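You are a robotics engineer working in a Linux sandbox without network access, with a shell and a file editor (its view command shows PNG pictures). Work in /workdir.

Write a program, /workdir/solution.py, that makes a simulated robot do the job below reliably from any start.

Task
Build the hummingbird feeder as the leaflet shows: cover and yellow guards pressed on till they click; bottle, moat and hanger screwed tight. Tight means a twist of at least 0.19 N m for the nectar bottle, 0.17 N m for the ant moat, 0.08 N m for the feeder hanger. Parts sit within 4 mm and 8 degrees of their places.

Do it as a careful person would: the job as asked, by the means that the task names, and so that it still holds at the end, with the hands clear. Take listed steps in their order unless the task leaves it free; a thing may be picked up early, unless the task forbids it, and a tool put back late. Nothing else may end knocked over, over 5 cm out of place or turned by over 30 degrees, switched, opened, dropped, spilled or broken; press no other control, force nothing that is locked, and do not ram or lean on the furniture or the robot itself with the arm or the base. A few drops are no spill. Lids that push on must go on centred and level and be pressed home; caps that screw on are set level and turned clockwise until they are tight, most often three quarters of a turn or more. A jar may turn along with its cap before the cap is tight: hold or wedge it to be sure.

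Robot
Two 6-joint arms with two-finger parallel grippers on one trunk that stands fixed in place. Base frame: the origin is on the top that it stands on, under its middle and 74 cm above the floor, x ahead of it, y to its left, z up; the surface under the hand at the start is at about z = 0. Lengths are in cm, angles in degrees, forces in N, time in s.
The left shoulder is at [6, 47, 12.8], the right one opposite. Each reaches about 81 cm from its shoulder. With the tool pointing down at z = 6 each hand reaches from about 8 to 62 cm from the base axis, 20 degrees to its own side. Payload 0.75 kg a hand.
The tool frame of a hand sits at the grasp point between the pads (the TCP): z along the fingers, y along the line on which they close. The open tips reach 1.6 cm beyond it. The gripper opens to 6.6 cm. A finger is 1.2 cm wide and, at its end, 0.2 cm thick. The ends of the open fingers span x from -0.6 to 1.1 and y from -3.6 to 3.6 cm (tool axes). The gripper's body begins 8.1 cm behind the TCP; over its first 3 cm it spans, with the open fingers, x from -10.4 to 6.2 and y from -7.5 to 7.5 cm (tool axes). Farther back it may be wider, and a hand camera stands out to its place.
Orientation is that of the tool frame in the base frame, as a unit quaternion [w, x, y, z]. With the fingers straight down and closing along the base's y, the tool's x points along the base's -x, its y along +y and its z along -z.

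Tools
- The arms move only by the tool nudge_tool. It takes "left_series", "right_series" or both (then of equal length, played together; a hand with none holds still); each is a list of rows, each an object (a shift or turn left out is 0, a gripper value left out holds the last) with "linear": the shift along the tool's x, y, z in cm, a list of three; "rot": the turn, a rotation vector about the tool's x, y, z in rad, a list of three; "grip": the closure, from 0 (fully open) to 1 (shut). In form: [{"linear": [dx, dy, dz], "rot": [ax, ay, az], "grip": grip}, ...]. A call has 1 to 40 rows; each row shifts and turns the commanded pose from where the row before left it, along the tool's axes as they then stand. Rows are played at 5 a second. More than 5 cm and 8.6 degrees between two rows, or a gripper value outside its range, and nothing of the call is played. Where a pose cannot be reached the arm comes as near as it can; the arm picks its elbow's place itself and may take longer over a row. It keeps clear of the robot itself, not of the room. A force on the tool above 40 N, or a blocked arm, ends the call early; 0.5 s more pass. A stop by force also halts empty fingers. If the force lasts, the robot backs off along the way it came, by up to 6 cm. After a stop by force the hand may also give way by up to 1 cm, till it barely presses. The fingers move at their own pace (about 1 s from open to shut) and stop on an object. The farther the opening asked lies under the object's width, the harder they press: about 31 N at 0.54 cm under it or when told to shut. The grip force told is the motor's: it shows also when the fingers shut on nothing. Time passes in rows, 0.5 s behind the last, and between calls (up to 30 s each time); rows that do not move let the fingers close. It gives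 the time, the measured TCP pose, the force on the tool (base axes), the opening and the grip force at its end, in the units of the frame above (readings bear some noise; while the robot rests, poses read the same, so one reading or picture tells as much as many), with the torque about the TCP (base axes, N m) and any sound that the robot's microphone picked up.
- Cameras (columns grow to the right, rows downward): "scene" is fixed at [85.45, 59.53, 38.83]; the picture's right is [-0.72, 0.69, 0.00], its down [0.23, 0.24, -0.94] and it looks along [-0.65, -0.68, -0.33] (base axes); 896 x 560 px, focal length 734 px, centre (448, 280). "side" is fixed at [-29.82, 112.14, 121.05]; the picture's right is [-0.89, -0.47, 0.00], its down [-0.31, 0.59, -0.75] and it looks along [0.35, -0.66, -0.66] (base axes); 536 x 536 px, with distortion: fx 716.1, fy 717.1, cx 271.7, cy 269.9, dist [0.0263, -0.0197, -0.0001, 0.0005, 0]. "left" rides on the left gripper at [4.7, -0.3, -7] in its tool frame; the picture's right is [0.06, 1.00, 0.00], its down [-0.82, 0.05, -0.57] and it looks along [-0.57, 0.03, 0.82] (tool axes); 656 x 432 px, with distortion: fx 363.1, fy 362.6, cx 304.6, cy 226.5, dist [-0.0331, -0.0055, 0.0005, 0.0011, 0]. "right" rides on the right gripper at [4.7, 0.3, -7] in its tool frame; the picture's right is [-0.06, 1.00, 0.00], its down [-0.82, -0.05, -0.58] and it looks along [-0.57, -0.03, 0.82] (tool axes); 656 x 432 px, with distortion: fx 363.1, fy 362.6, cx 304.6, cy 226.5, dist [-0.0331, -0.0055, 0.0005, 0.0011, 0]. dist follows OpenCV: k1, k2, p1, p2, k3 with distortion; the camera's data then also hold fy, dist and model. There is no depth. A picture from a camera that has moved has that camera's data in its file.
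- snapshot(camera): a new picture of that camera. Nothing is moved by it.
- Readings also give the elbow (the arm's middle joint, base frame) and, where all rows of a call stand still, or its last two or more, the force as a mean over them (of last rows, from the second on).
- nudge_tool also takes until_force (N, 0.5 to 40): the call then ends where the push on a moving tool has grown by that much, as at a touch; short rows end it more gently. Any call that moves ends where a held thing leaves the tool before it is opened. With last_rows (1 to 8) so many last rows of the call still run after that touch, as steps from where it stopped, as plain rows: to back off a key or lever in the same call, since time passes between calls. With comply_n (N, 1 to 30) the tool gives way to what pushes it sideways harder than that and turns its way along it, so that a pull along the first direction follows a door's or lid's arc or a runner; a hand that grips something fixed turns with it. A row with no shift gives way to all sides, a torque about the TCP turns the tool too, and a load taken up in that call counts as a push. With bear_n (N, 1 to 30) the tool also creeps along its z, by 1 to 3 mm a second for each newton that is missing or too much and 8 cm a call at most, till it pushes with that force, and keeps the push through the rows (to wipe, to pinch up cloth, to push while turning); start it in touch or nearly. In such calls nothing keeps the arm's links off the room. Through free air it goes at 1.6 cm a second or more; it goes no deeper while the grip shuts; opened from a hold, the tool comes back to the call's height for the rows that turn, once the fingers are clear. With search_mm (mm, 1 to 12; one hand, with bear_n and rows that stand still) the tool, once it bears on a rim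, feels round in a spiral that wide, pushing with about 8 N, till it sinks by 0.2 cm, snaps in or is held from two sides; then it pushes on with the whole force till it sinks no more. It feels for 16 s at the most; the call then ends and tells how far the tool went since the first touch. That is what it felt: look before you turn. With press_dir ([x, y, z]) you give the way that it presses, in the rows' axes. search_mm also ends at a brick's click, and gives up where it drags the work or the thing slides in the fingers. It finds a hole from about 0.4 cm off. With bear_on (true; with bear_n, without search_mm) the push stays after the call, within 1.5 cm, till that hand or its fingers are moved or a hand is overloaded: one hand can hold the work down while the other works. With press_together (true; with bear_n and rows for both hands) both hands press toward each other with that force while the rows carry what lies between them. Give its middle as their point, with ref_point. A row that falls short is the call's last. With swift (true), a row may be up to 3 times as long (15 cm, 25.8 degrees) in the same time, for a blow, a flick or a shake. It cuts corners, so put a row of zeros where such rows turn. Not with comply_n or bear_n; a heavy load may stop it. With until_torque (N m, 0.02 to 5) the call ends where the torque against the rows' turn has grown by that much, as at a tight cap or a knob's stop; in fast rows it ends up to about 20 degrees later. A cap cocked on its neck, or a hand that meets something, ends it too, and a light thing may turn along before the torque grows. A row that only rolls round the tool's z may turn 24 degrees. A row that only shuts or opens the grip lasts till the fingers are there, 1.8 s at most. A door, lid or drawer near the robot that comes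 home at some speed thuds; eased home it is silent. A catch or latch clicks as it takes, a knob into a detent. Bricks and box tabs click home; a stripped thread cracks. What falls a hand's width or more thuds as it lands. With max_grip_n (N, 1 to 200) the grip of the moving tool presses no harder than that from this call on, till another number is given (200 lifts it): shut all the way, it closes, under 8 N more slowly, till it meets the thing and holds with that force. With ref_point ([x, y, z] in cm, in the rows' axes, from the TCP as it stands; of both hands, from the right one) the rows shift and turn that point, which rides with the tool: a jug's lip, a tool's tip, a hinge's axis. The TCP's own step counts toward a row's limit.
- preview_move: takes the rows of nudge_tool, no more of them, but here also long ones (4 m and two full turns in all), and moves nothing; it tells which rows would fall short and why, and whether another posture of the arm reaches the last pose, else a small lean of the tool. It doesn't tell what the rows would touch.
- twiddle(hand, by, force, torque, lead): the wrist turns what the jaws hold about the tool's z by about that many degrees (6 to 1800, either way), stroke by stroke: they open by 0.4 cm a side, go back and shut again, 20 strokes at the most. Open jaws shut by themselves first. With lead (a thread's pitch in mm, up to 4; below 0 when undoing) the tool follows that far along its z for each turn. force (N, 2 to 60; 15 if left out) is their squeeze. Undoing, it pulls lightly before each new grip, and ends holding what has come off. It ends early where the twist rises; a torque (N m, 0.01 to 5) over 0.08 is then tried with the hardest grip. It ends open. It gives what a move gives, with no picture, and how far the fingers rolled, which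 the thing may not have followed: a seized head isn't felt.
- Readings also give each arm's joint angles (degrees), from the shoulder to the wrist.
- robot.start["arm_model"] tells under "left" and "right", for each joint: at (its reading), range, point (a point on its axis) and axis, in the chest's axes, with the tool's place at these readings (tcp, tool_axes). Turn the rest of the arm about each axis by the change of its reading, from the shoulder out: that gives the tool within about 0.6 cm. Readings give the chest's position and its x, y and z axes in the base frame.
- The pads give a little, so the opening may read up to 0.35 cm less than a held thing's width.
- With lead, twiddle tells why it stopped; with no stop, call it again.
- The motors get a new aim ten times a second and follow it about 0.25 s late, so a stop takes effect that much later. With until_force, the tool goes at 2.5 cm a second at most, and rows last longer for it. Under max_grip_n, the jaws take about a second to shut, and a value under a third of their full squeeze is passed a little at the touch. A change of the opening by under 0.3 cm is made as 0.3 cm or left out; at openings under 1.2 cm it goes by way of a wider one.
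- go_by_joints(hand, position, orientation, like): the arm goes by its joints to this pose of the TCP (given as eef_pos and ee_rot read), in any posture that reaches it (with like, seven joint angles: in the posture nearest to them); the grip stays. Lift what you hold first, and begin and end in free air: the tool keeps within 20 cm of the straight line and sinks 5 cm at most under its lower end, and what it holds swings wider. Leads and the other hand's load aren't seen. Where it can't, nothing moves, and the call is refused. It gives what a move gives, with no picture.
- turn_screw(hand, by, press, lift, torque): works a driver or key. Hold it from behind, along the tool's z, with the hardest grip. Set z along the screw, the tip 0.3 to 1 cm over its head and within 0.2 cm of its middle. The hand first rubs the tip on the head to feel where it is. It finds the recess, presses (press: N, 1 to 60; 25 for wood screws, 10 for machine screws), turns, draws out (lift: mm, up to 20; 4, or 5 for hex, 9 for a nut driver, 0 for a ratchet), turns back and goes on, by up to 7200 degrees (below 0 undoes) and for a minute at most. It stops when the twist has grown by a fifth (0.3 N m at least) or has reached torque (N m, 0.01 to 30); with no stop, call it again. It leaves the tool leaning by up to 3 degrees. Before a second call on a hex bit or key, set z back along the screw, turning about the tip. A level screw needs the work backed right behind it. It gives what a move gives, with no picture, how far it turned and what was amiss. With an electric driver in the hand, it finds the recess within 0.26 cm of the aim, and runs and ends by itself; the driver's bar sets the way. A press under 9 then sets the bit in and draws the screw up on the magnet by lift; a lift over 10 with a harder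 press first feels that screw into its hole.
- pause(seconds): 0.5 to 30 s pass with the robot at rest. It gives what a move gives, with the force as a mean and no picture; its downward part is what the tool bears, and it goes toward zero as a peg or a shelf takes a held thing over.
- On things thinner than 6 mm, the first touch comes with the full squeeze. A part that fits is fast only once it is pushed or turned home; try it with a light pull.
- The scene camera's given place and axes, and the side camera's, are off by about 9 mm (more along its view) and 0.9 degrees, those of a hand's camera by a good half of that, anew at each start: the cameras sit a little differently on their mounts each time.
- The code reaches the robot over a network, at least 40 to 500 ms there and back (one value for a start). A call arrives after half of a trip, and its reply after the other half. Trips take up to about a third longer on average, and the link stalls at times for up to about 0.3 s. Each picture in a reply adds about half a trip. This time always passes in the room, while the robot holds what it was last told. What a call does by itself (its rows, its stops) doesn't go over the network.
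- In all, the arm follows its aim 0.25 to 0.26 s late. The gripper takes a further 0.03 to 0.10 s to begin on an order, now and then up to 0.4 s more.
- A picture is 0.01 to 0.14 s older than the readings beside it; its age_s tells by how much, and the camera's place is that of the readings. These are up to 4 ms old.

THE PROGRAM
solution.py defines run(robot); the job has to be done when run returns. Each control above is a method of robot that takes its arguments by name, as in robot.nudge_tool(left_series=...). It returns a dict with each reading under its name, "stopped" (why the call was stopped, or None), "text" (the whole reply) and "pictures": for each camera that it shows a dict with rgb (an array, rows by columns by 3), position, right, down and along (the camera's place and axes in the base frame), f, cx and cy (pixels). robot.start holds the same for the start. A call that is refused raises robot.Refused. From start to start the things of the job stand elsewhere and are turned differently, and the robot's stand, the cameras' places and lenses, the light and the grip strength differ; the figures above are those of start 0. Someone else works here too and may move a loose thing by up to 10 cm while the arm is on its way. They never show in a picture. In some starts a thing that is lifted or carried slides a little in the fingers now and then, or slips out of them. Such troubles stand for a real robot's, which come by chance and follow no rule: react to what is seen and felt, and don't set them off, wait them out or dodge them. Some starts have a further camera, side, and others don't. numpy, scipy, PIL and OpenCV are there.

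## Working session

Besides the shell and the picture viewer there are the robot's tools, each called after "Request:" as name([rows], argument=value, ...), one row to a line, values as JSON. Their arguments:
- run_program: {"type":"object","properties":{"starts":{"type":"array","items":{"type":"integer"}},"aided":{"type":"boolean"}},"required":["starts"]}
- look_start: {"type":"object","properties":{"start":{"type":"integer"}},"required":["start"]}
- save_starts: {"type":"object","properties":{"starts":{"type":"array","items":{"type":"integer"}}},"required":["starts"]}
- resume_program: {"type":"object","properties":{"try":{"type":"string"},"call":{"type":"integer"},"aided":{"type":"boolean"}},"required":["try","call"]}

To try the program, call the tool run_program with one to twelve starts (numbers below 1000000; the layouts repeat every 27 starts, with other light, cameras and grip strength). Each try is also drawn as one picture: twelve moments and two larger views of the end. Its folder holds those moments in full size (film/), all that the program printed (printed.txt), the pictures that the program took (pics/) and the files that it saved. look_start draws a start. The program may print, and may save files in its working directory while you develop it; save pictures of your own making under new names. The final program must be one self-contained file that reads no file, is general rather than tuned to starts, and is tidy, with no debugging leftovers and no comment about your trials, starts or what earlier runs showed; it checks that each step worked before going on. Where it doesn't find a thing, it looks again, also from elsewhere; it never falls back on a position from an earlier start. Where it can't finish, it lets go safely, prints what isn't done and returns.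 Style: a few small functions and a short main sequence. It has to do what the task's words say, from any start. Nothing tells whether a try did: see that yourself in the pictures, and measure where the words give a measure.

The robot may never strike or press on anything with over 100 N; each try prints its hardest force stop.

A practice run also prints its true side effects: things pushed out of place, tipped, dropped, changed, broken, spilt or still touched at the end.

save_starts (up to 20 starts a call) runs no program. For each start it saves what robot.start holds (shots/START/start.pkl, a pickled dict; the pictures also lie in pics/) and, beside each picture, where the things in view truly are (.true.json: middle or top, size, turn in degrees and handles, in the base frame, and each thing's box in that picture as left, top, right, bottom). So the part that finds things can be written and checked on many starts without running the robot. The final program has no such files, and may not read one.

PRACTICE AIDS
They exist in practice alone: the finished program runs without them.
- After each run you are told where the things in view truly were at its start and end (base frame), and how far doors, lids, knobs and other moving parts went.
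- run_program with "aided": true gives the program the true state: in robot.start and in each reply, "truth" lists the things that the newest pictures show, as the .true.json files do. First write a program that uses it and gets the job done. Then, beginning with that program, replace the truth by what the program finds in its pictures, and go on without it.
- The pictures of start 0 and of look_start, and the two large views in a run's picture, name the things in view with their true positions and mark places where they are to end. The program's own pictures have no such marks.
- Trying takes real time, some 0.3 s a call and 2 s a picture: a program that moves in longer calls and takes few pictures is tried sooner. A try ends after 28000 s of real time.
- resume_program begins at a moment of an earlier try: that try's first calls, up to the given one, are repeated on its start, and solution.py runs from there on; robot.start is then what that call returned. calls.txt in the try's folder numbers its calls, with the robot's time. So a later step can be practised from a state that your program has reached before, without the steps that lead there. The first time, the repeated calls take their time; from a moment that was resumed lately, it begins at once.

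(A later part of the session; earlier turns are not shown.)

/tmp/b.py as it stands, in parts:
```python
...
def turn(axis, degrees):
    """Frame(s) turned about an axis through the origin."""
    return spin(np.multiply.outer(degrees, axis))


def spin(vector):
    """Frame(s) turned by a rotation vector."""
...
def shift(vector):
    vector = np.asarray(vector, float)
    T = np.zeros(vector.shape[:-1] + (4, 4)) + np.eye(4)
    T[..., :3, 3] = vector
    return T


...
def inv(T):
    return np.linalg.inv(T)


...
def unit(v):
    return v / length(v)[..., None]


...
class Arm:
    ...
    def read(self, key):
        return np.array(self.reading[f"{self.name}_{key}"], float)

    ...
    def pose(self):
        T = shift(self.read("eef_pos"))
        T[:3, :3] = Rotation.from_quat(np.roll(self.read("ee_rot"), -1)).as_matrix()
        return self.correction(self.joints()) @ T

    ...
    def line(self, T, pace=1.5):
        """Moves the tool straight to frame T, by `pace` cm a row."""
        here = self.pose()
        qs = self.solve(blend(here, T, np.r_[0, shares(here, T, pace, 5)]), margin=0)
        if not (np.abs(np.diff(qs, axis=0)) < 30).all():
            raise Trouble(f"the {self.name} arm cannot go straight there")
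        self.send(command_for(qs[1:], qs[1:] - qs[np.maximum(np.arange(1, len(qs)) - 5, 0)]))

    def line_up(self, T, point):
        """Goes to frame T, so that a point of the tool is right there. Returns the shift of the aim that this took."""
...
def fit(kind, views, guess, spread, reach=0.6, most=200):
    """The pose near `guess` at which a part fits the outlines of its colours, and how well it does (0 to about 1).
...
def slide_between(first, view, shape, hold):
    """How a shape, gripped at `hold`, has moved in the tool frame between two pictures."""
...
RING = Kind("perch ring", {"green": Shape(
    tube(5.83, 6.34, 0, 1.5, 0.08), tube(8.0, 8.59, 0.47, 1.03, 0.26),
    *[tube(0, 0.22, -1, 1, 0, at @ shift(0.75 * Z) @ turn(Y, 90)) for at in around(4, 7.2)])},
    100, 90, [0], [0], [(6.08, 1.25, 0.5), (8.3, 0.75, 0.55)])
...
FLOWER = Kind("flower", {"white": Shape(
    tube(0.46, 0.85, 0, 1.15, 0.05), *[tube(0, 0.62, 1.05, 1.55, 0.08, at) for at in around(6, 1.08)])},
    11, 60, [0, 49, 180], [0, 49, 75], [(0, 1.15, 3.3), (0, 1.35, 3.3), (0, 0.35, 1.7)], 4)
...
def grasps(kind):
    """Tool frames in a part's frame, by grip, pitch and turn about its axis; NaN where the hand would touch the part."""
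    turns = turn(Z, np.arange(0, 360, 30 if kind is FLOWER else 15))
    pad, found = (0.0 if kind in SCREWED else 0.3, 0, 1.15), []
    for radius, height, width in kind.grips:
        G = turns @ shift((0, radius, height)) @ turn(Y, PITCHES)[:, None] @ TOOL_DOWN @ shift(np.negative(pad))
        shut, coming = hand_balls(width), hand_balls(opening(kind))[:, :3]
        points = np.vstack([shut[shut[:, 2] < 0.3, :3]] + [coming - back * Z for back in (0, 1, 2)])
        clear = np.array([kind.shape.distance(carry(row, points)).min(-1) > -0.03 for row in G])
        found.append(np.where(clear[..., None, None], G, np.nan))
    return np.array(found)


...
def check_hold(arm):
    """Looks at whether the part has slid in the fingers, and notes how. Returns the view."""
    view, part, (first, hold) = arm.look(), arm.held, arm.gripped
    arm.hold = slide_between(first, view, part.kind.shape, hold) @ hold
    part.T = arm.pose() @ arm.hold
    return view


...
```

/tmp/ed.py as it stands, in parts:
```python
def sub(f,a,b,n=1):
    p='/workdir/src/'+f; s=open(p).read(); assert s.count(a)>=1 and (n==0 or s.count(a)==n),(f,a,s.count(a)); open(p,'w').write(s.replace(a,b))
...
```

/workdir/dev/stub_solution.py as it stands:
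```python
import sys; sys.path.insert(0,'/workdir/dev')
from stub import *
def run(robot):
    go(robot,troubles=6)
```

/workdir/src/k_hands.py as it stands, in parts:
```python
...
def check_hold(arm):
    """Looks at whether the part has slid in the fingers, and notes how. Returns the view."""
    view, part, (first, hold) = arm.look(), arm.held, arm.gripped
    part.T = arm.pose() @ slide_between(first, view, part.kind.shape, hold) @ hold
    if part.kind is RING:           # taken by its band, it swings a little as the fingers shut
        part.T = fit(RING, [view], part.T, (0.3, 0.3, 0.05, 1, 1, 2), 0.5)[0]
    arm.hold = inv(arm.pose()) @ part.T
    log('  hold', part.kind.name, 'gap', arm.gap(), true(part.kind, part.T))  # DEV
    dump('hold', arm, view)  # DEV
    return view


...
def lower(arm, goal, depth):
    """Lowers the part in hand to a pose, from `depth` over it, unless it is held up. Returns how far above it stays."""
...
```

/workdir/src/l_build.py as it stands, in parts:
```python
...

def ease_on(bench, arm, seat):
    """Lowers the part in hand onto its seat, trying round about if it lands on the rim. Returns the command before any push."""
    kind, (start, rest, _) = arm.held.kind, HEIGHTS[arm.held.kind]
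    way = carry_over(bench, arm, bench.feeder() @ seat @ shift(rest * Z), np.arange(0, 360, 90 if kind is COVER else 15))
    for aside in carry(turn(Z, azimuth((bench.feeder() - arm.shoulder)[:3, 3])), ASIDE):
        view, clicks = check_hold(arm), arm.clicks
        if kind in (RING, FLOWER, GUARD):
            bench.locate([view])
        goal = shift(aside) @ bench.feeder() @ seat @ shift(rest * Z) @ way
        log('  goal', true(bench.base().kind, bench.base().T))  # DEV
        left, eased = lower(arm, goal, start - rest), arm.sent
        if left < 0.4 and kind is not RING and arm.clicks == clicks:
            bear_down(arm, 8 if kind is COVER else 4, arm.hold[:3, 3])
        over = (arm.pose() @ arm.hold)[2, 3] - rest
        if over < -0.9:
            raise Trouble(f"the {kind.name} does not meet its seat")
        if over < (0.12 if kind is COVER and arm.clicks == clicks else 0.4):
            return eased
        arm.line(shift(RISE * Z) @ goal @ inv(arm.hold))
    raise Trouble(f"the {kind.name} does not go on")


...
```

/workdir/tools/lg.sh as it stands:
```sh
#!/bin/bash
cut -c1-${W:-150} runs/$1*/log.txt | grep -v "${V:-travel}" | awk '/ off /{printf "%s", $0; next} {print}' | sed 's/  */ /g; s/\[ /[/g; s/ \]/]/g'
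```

```bash
cd /workdir; cat > /tmp/e4.py <<'E'
from ed import *
sub('k_hands.py','''    part.T = arm.pose() @ slide_between(first, view, part.kind.shape, hold) @ hold
    if part.kind is RING:           # taken by its band, it swings a little as the fingers shut
        part.T = fit(RING, [view], part.T, (0.3, 0.3, 0.05, 1, 1, 2), 0.5)[0]
    arm.hold = inv(arm.pose()) @ part.T
''','''    arm.hold = slide_between(first, view, part.kind.shape, hold) @ hold
    part.T = arm.pose() @ arm.hold
''')
sub('j_plan.py','''    turns = turn(Z, np.arange(0, 360, 30 if kind is FLOWER else 15))
''','''    first, step = {FLOWER: (0, 30), RING: (11.25, 22.5)}.get(kind, (0, 15))     # the ring's band has sixteen flats
    turns = turn(Z, np.arange(first, 360, step))
''')
sub('l_build.py','''def ease_on(''','''def hook_on(arm, goal):
    """Hooks the far side of the ring in hand over the basin's rim, draws it to the wall and levels it. Returns its pose."""
    level = goal @ inv(arm.hold)
    away = unit((goal - level)[:3, 3] * (1, 1, 0))
    hinge = shift(goal[:3, 3] + 4.6 * away)
    tipped = hinge @ spin(10 * np.cross(Z, away)) @ inv(hinge) @ level
    bias = arm.line_up(shift(0.6 * away + 1.5 * Z) @ tipped, arm.hold[:3, 3])
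    for out, tool in ((0.6, tipped), (-0.25, tipped), (-0.25, level)):
        arm.line(bias @ shift(out * away) @ tool, 0.25)
        log('    hook', inv(level)[:3, :3] @ (arm.pose() @ arm.hold - goal)[:3, 3], arm.read('ft_force'))  # DEV
    return shift(out * away) @ goal


def ease_on(''')
sub('l_build.py','''        left, eased = lower(arm, goal, start - rest), arm.sent
''','''        left = lower(arm, hook_on(arm, goal), 0) if kind is RING else lower(arm, goal, start - rest)
        eased = arm.sent
''')
E
cd /tmp; python3 e4.py; cd /workdir; python3 tools/build.py /tmp/b.py; sed 's/troubles=6/troubles=0,until=2/' dev/stub_solution.py > solution.py
```

```text
unused [] []
undefined set() lines 1740 longest 135
```

Request:
run_program(starts=[115,36,43,110,41], aided=true)

```text
start 115: the program ran to its end; ended at 185 s after 129 calls; force stops 0; side effects: none; picture: runs/039_start115/film.png
truly, at the start (base frame, cm): feeder basin middle [28.4, -3.1, 1.5], turned -94.0 degrees; perch ring middle [31.8, -24.6, 0.8], turned -98.0 degrees; plastic flower middle [50.0, 35.9, 0.8], turned -42.0 degrees; plastic flower middle [29.9, 26.1, 1.5], turned -85.0 degrees; plastic flower middle [10.1, 21.1, 0.8], turned -125.0 degrees; plastic flower middle [33.0, 43.6, 0.8], turned 68.0 degrees; feeder cover middle [44.5, -14.0, 1.6], turned -90.0 degrees; bee guard middle [50.9, 26.4, 0.8], turned 138.0 degrees; bee guard middle [15.2, 29.7, 0.8], turned 127.0 degrees; bee guard middle [10.2, 2.2, 0.8], turned 85.0 degrees; bee guard middle [40.7, -4.2, 0.8], turned -73.0 degrees; nectar bottle middle [40.6, -0.9, 2.7], turned -115.0 degrees; ant moat middle [40.9, 19.7, 2.7], turned -85.0 degrees; feeder hanger middle [42.7, 29.2,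 1.8], turned 22.0 degrees; flower board middle [26.7, 22.5, 0.8], turned -85.0 degrees; bottle board middle [41.0, 18.5, 1.2], turned -85.0 degrees
truly, at the end (base frame, cm): feeder basin middle [28.1, -3.1, 1.5], turned -94.0 degrees; perch ring middle [28.0, -3.0, 1.5], turned -59.0 degrees; plastic flower middle [50.0, 35.9, 0.8], turned -42.0 degrees; plastic flower middle [29.9, 26.1, 1.5], turned -85.0 degrees; plastic flower middle [10.1, 21.1, 0.8], turned -125.0 degrees; plastic flower middle [33.0, 43.6, 0.8], turned 68.0 degrees; feeder cover middle [44.5, -14.0, 1.6], turned -90.0 degrees; bee guard middle [50.9, 26.4, 0.8], turned 138.0 degrees; bee guard middle [15.2, 29.7, 0.8], turned 127.0 degrees; bee guard middle [10.2, 2.2, 0.8], turned 85.0 degrees; bee guard middle [40.7, -4.2, 0.8], turned -73.0 degrees; nectar bottle middle [42.2, 2.3, 2.7], turned -115.0 degrees; ant moat middle [40.9, 19.7, 2.7], turned -85.0 degrees; feeder hanger middle [42.7, 29.2, 1.8], turned 22.0 degrees; flower board middle [26.7, 22.5, 0.8], turned -85.0 degrees; bottle board middle [41.0, 18.5, 1.2], turned -85.0 degrees
halted

start 36: the program ran to its end; ended at 168 s after 129 calls; force stops 0; side effects: none; picture: runs/039_start36/film.png
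truly, at the start (base frame, cm): feeder basin middle [27.4, -1.1, 1.5], turned -90.0 degrees; perch ring middle [32.1, -26.8, 0.8], turned -99.0 degrees; plastic flower middle [18.3, 43.0, 0.8], turned 112.0 degrees; plastic flower middle [29.4, 25.0, 1.5], turned -92.0 degrees; plastic flower middle [31.7, 15.2, 1.5], turned 126.0 degrees; plastic flower middle [13.0, 11.6, 0.8], turned -165.0 degrees; feeder cover middle [44.5, -14.0, 1.6], turned -90.0 degrees; bee guard middle [7.0, 8.7, 0.8], turned -137.0 degrees; bee guard middle [12.5, 21.8, 0.8], turned 84.0 degrees; bee guard middle [38.7, -4.1, 0.8], turned 51.0 degrees; bee guard middle [24.1, 26.2, 1.5], turned -87.0 degrees; nectar bottle middle [40.9, 38.9, 2.7], turned -50.0 degrees; ant moat middle [41.5, 17.9, 2.7], turned -80.0 degrees; feeder hanger middle [27.9, 40.5, 1.1], turned -29.0 degrees; flower board middle [25.8, 21.8, 0.8], turned -92.0 degrees; bottle board middle [41.7, 16.8, 1.2], turned -80.0 degrees
truly, at the end (base frame, cm): feeder basin middle [26.9, -1.0, 1.5], turned -90.0 degrees; perch ring middle [26.9, -0.9, 1.5], turned -55.0 degrees; plastic flower middle [18.3, 43.0, 0.8], turned 112.0 degrees; plastic flower middle [29.4, 25.0, 1.5], turned -92.0 degrees; plastic flower middle [31.7, 15.2, 1.5], turned 126.0 degrees; plastic flower middle [13.0, 11.6, 0.8], turned -165.0 degrees; feeder cover middle [44.5, -14.0, 1.6], turned -90.0 degrees; bee guard middle [7.0, 8.7, 0.8], turned -137.0 degrees; bee guard middle [12.5, 21.8, 0.8], turned 84.0 degrees; bee guard middle [38.7, -4.1, 0.8], turned 51.0 degrees; bee guard middle [24.1, 26.2, 1.5], turned -87.0 degrees; nectar bottle middle [40.9, 38.9, 2.7], turned -50.0 degrees; ant moat middle [41.5, 17.9, 2.7],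 turned -80.0 degrees; feeder hanger middle [27.9, 40.5, 1.1], turned -29.0 degrees; flower board middle [25.8, 21.8, 0.8], turned -92.0 degrees; bottle board middle [41.7, 16.8, 1.2], turned -80.0 degrees
halted

start 43: the program ran to its end; ended at 155 s after 128 calls; force stops 0; side effects: none; picture: runs/039_start43/film.png
truly, at the start (base frame, cm): feeder basin middle [28.9, -3.9, 1.5], turned -90.0 degrees; perch ring middle [30.2, -26.6, 0.8], turned -96.0 degrees; plastic flower middle [19.4, 41.5, 0.8], turned 134.0 degrees; plastic flower middle [30.6, 23.8, 1.5], turned -98.0 degrees; plastic flower middle [25.6, 40.0, 0.8], turned 21.0 degrees; plastic flower middle [9.4, -4.1, 0.8], turned -76.0 degrees; feeder cover middle [44.5, -14.0, 1.6], turned -90.0 degrees; bee guard middle [50.7, 28.4, 0.8], turned 77.0 degrees; bee guard middle [18.6, -7.2, 0.8], turned -152.0 degrees; bee guard middle [2.9, 10.6, 0.8], turned 142.0 degrees; bee guard middle [50.2, 22.4, 0.8], turned -4.0 degrees; nectar bottle middle [52.2, 4.9, 2.7], turned -42.0 degrees; ant moat middle [41.0, 20.2, 2.7], turned -90.0 degrees; feeder hanger middle [45.0, 36.6, 1.1], turned -145.0 degrees; bottle board middle [41.0, 19.0, 1.2], turned -90.0 degrees; flower board middle [26.7, 21.0, 0.8], turned -98.0 degrees
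truly, at the end (base frame, cm): feeder basin middle [28.7, -3.9, 1.5], turned -90.0 degrees; perch ring middle [28.7, -3.8, 1.5], turned -56.0 degrees; plastic flower middle [19.4, 41.5, 0.8], turned 134.0 degrees; plastic flower middle [30.6, 23.8, 1.5], turned -98.0 degrees; plastic flower middle [25.6, 40.0, 0.8], turned 21.0 degrees; plastic flower middle [9.4, -4.1, 0.8], turned -76.0 degrees; feeder cover middle [44.5, -14.0, 1.6], turned -90.0 degrees; bee guard middle [50.7, 28.4, 0.8], turned 77.0 degrees; bee guard middle [18.6, -7.2, 0.8], turned -152.0 degrees; bee guard middle [2.9, 10.6, 0.8], turned 142.0 degrees; bee guard middle [50.2, 22.4, 0.8], turned -4.0 degrees; nectar bottle middle [52.2, 4.9, 2.7], turned -42.0 degrees; ant moat middle [41.0, 20.2, 2.7], turned -90.0 degrees; feeder hanger middle [45.0, 36.6, 1.1], turned -145.0 degrees; flower board middle [26.7, 21.0, 0.8], turned -98.0 degrees; bottle board middle [41.0, 19.0, 1.2], turned -90.0 degrees
halted

start 110: the program ran to its end; ended at 158 s after 128 calls; force stops 0; side effects: none; picture: runs/039_start110/film.png
truly, at the start (base frame, cm): feeder basin middle [29.5, -3.5, 1.5], turned -90.0 degrees; perch ring middle [28.0, -24.5, 0.8], turned -71.0 degrees; plastic flower middle [8.3, 1.1, 0.8], turned 159.0 degrees; plastic flower middle [30.5, 24.3, 1.5], turned -90.0 degrees; plastic flower middle [24.3, 10.0, 1.5], turned 45.0 degrees; plastic flower middle [25.0, 16.1, 1.5], turned 121.0 degrees; feeder cover middle [44.5, -14.0, 1.6], turned -90.0 degrees; bee guard middle [22.6, 39.8, 0.8], turned -154.0 degrees; bee guard middle [41.9, -4.3, 0.8], turned -127.0 degrees; bee guard middle [22.0, 24.1, 1.5], turned -117.0 degrees; bee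 guard middle [29.7, 37.2, 0.8], turned -80.0 degrees; nectar bottle middle [49.3, 3.1, 2.7], turned 81.0 degrees; ant moat middle [40.0, 19.1, 2.7], turned -93.0 degrees; feeder hanger middle [14.1, -7.9, 1.1], turned -54.0 degrees; bottle board middle [39.9, 17.9, 1.2], turned -93.0 degrees; flower board middle [27.0, 21.0, 0.8], turned -90.0 degrees
truly, at the end (base frame, cm): feeder basin middle [29.2, -3.5, 1.5], turned -90.0 degrees; perch ring middle [29.1, -3.4, 1.5], turned -46.0 degrees; plastic flower middle [8.3, 1.1, 0.8], turned 159.0 degrees; plastic flower middle [30.5, 24.3, 1.5], turned -90.0 degrees; plastic flower middle [24.3, 10.0, 1.5], turned 45.0 degrees; plastic flower middle [25.0, 16.1, 1.5], turned 121.0 degrees; feeder cover middle [44.5, -14.0, 1.6], turned -90.0 degrees; bee guard middle [22.6, 39.8, 0.8], turned -154.0 degrees; bee guard middle [41.9, -4.3, 0.8], turned -127.0 degrees; bee guard middle [22.0, 24.1, 1.5], turned -117.0 degrees; bee guard middle [29.7, 37.2, 0.8], turned -80.0 degrees; nectar bottle middle [49.3, 3.1, 2.7], turned 81.0 degrees; ant moat middle [40.0, 19.1, 2.7], turned -93.0 degrees; feeder hanger middle [14.1, -7.9, 1.1], turned -54.0 degrees; bird feeder leaflet middle [66.1, 2.4, 13.3], turned -87.0 degrees; bottle board middle [39.9, 17.9, 1.2], turned -93.0 degrees
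halted

start 41: the program ran to its end; ended at 175 s after 129 calls; force stops 0; side effects: none; picture: runs/039_start41/film.png
truly, at the start (base frame, cm): feeder basin middle [29.5, -13.5, 1.5], turned -90.0 degrees; perch ring middle [27.7, -36.0, 0.8], turned -118.0 degrees; plastic flower middle [7.8, 4.5, 0.8], turned 164.0 degrees; plastic flower middle [30.5, 14.3, 1.5], turned -90.0 degrees; plastic flower middle [49.2, 5.6, 0.8], turned 35.0 degrees; plastic flower middle [13.8, -16.8, 0.8], turned -123.0 degrees; feeder cover middle [44.5, -24.0, 1.6], turned -90.0 degrees; bee guard middle [49.0, 17.9, 0.8], turned -83.0 degrees; bee guard middle [44.1, 25.6, 0.8], turned 138.0 degrees; bee guard middle [16.4, 19.8, 0.8], turned 120.0 degrees; bee guard middle [19.0, -2.2, 0.8], turned -61.0 degrees; nectar bottle middle [30.8, 35.2, 2.7], turned -142.0 degrees; ant moat middle [40.2, 10.5, 2.7], turned -89.0 degrees; feeder hanger middle [40.9, -9.5, 1.1], turned 54.0 degrees; flower board middle [27.0, 11.0, 0.8], turned -90.0 degrees; bottle board middle [40.2, 9.3, 1.2], turned -89.0 degrees
truly, at the end (base frame, cm): feeder basin middle [29.5, -13.3, 1.5], turned -90.0 degrees; perch ring middle [29.5, -13.2, 1.5], turned -67.0 degrees; plastic flower middle [7.8, 4.5, 0.8], turned 164.0 degrees; plastic flower middle [30.5, 14.3, 1.5], turned -90.0 degrees; plastic flower middle [49.2, 5.6, 0.8], turned 35.0 degrees; plastic flower middle [13.8, -16.8, 0.8], turned -123.0 degrees; feeder cover middle [44.5, -24.0, 1.6], turned -90.0 degrees; bee guard middle [49.0, 17.9, 0.8], turned -83.0 degrees; bee guard middle [44.1, 25.6, 0.8], turned 138.0 degrees; bee guard middle [16.4, 19.8, 0.8], turned 120.0 degrees; bee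 guard middle [19.0, -2.2, 0.8], turned -61.0 degrees; nectar bottle middle [30.8, 35.2, 2.7], turned -142.0 degrees; ant moat middle [40.2, 10.5, 2.7], turned -89.0 degrees; feeder hanger middle [40.9, -9.5, 1.1], turned 54.0 degrees; bird feeder leaflet middle [65.0, -8.3, 13.3], turned -88.0 degrees; bottle board middle [40.2, 9.3, 1.2], turned -89.0 degrees
halted
```

```bash
cd /workdir; cp built_036.py solution.py; for s in 115 36 43 110 41; do sed -n '/inspect perch/,$p' runs/039_start$s/log.txt | grep -v -E "travel|   off|slide|preview|confirm|at grasp|inspect|plan|locate|CP" | cut -c1-150 | head -34; echo ======; done
```

```text
  gripped 0.29 32.9 [-0.1  2.1  3.2]
  hold perch ring gap 0.29 ERR [-0.29  0.36  0.07] t0 y0
  hold perch ring gap 0.29 ERR [-0.48  0.29  0.02] t0 y0
  goal ERR [-0.52  0.46 -0.  ] t0 y0
    hook [-0.03 -0.8  -0.97] [-0.4  0.6  0.8]
    hook [-0.05 -0.01 -0.8 ] [ 1.6  2.9 -0.3]
    hook [-0.05  0.17  0.04] [ 0.5  3.8 -1.1]
    lower 0.00 [-0.01 -0.14 -0.03] -0.80
  left at 2.47 0
SEEN perch ring 0.44 [-0.32 -0.09 -0.01] 0.00 ERR [-0.46  0.34 -0.06] t0 y0
======
  gripped 0.28 28.0 [0.8 0.9 1.3]
  hold perch ring gap 0.28 ERR [0.04 0.1  0.12] t0 y0
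  hold perch ring gap 0.28 ERR [0.09 0.09 0.15] t0 y0
  goal ERR [-0.14  0.24  0.01] t0 y0
    hook [-0.04 -0.74 -0.91] [-0.1  0.8  0.6]
    hook [-0.05 -0.01 -0.69] [ 1.9  5.1 -0.9]
    hook [-0.15  0.11  0.03] [ 1.4  3.8 -0.8]
    lower 0.00 [0.05 0.1  0.12] -1.50
  left at 2.62 0
SEEN perch ring 0.56 [-0.5   0.05  0.02] 0.00 ERR [-0.13  0.17 -0.03] t0 y0
======
  gripped 0.28 29.2 [1.2 0.6 3.8]
  hold perch ring gap 0.28 ERR [-0.02  0.    0.04] t0 y0
  hold perch ring gap 0.28 ERR [0.14 0.04 0.09] t0 y0
  goal ERR [ 0.17  0.12 -0.01] t0 y0
    hook [-0.1  -0.75 -0.91] [-0.3  0.3  0.5]
    hook [-0.02  0.11 -0.75] [ 2.1  3.5 -1.3]
    hook [-0.05  0.23  0.09] [ 1.4  3.4 -1.1]
    lower 0.00 [0.12 0.02 0.16] -1.70
  left at 2.66 0
SEEN perch ring 0.53 [-0.21  0.06  0.  ] 0.00 ERR [ 0.16  0.07 -0.05] t0 y0
======
  gripped 0.27 32.8 [0.5 0.3 4.6]
  hold perch ring gap 0.27 ERR [0.38 0.09 0.09] t0 y0
  hold perch ring gap 0.27 ERR [0.4  0.15 0.07] t0 y0
   weak 0.34 0.32
  goal ERR [0.18 0.19 0.  ] t0 y0
    hook [ 0.07 -0.69 -0.81] [1.1 0.6 0.7]
    hook [ 0.03  0.01 -0.59] [ 2.4  3.3 -0.6]
    hook [-0.05  0.22  0.01] [ 1.   2.7 -0.8]
    lower 0.00 [0.05 0.05 0.01] -1.00
  left at 2.51 0
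SEEN perch ring 0.40 [-0.46  0.06  0.02] 0.00 ERR [ 0.12  0.16 -0.03] t0 y0
======
  gripped 0.28 33.0 [0.7 1.8 4.1]
  hold perch ring gap 0.28 ERR [0.3  0.07 0.12] t0 y0
  hold perch ring gap 0.28 ERR [0.17 0.03 0.09] t1 y0
  goal ERR [0.23 0.28 0.  ] t0 y0
    hook [ 0.03 -0.68 -0.97] [1.4 0.1 1.2]
    hook [ 0.1  -0.   -0.71] [-1.5 -1.8 -0.8]
    hook [0.16 0.13 0.02] [-1.6 -2.9  0.5]
    lower 0.00 [ 0.02  0.   -0.  ] 0.00
  left at 2.50 0
SEEN perch ring 0.52 [-0.11  0.28 -0.  ] 0.00 ERR [ 0.16  0.27 -0.05] t0 y0
======
```

```bash
cd /workdir; cp dev/stub_solution.py solution.py; sed -i 's/troubles=6/troubles=8/' solution.py; cat tools/sum.sh
```

```text
#!/bin/bash
# short log of a run
W=${W:-120} V="travel\|stock\|calib\|^ *\[\| off \|lower [01]\.[1-9]\|lower [12]\|at grasp\|gripped\|confirm\|goal\|bear\|locate${X:+\|$X}" tools/lg.sh $1
```

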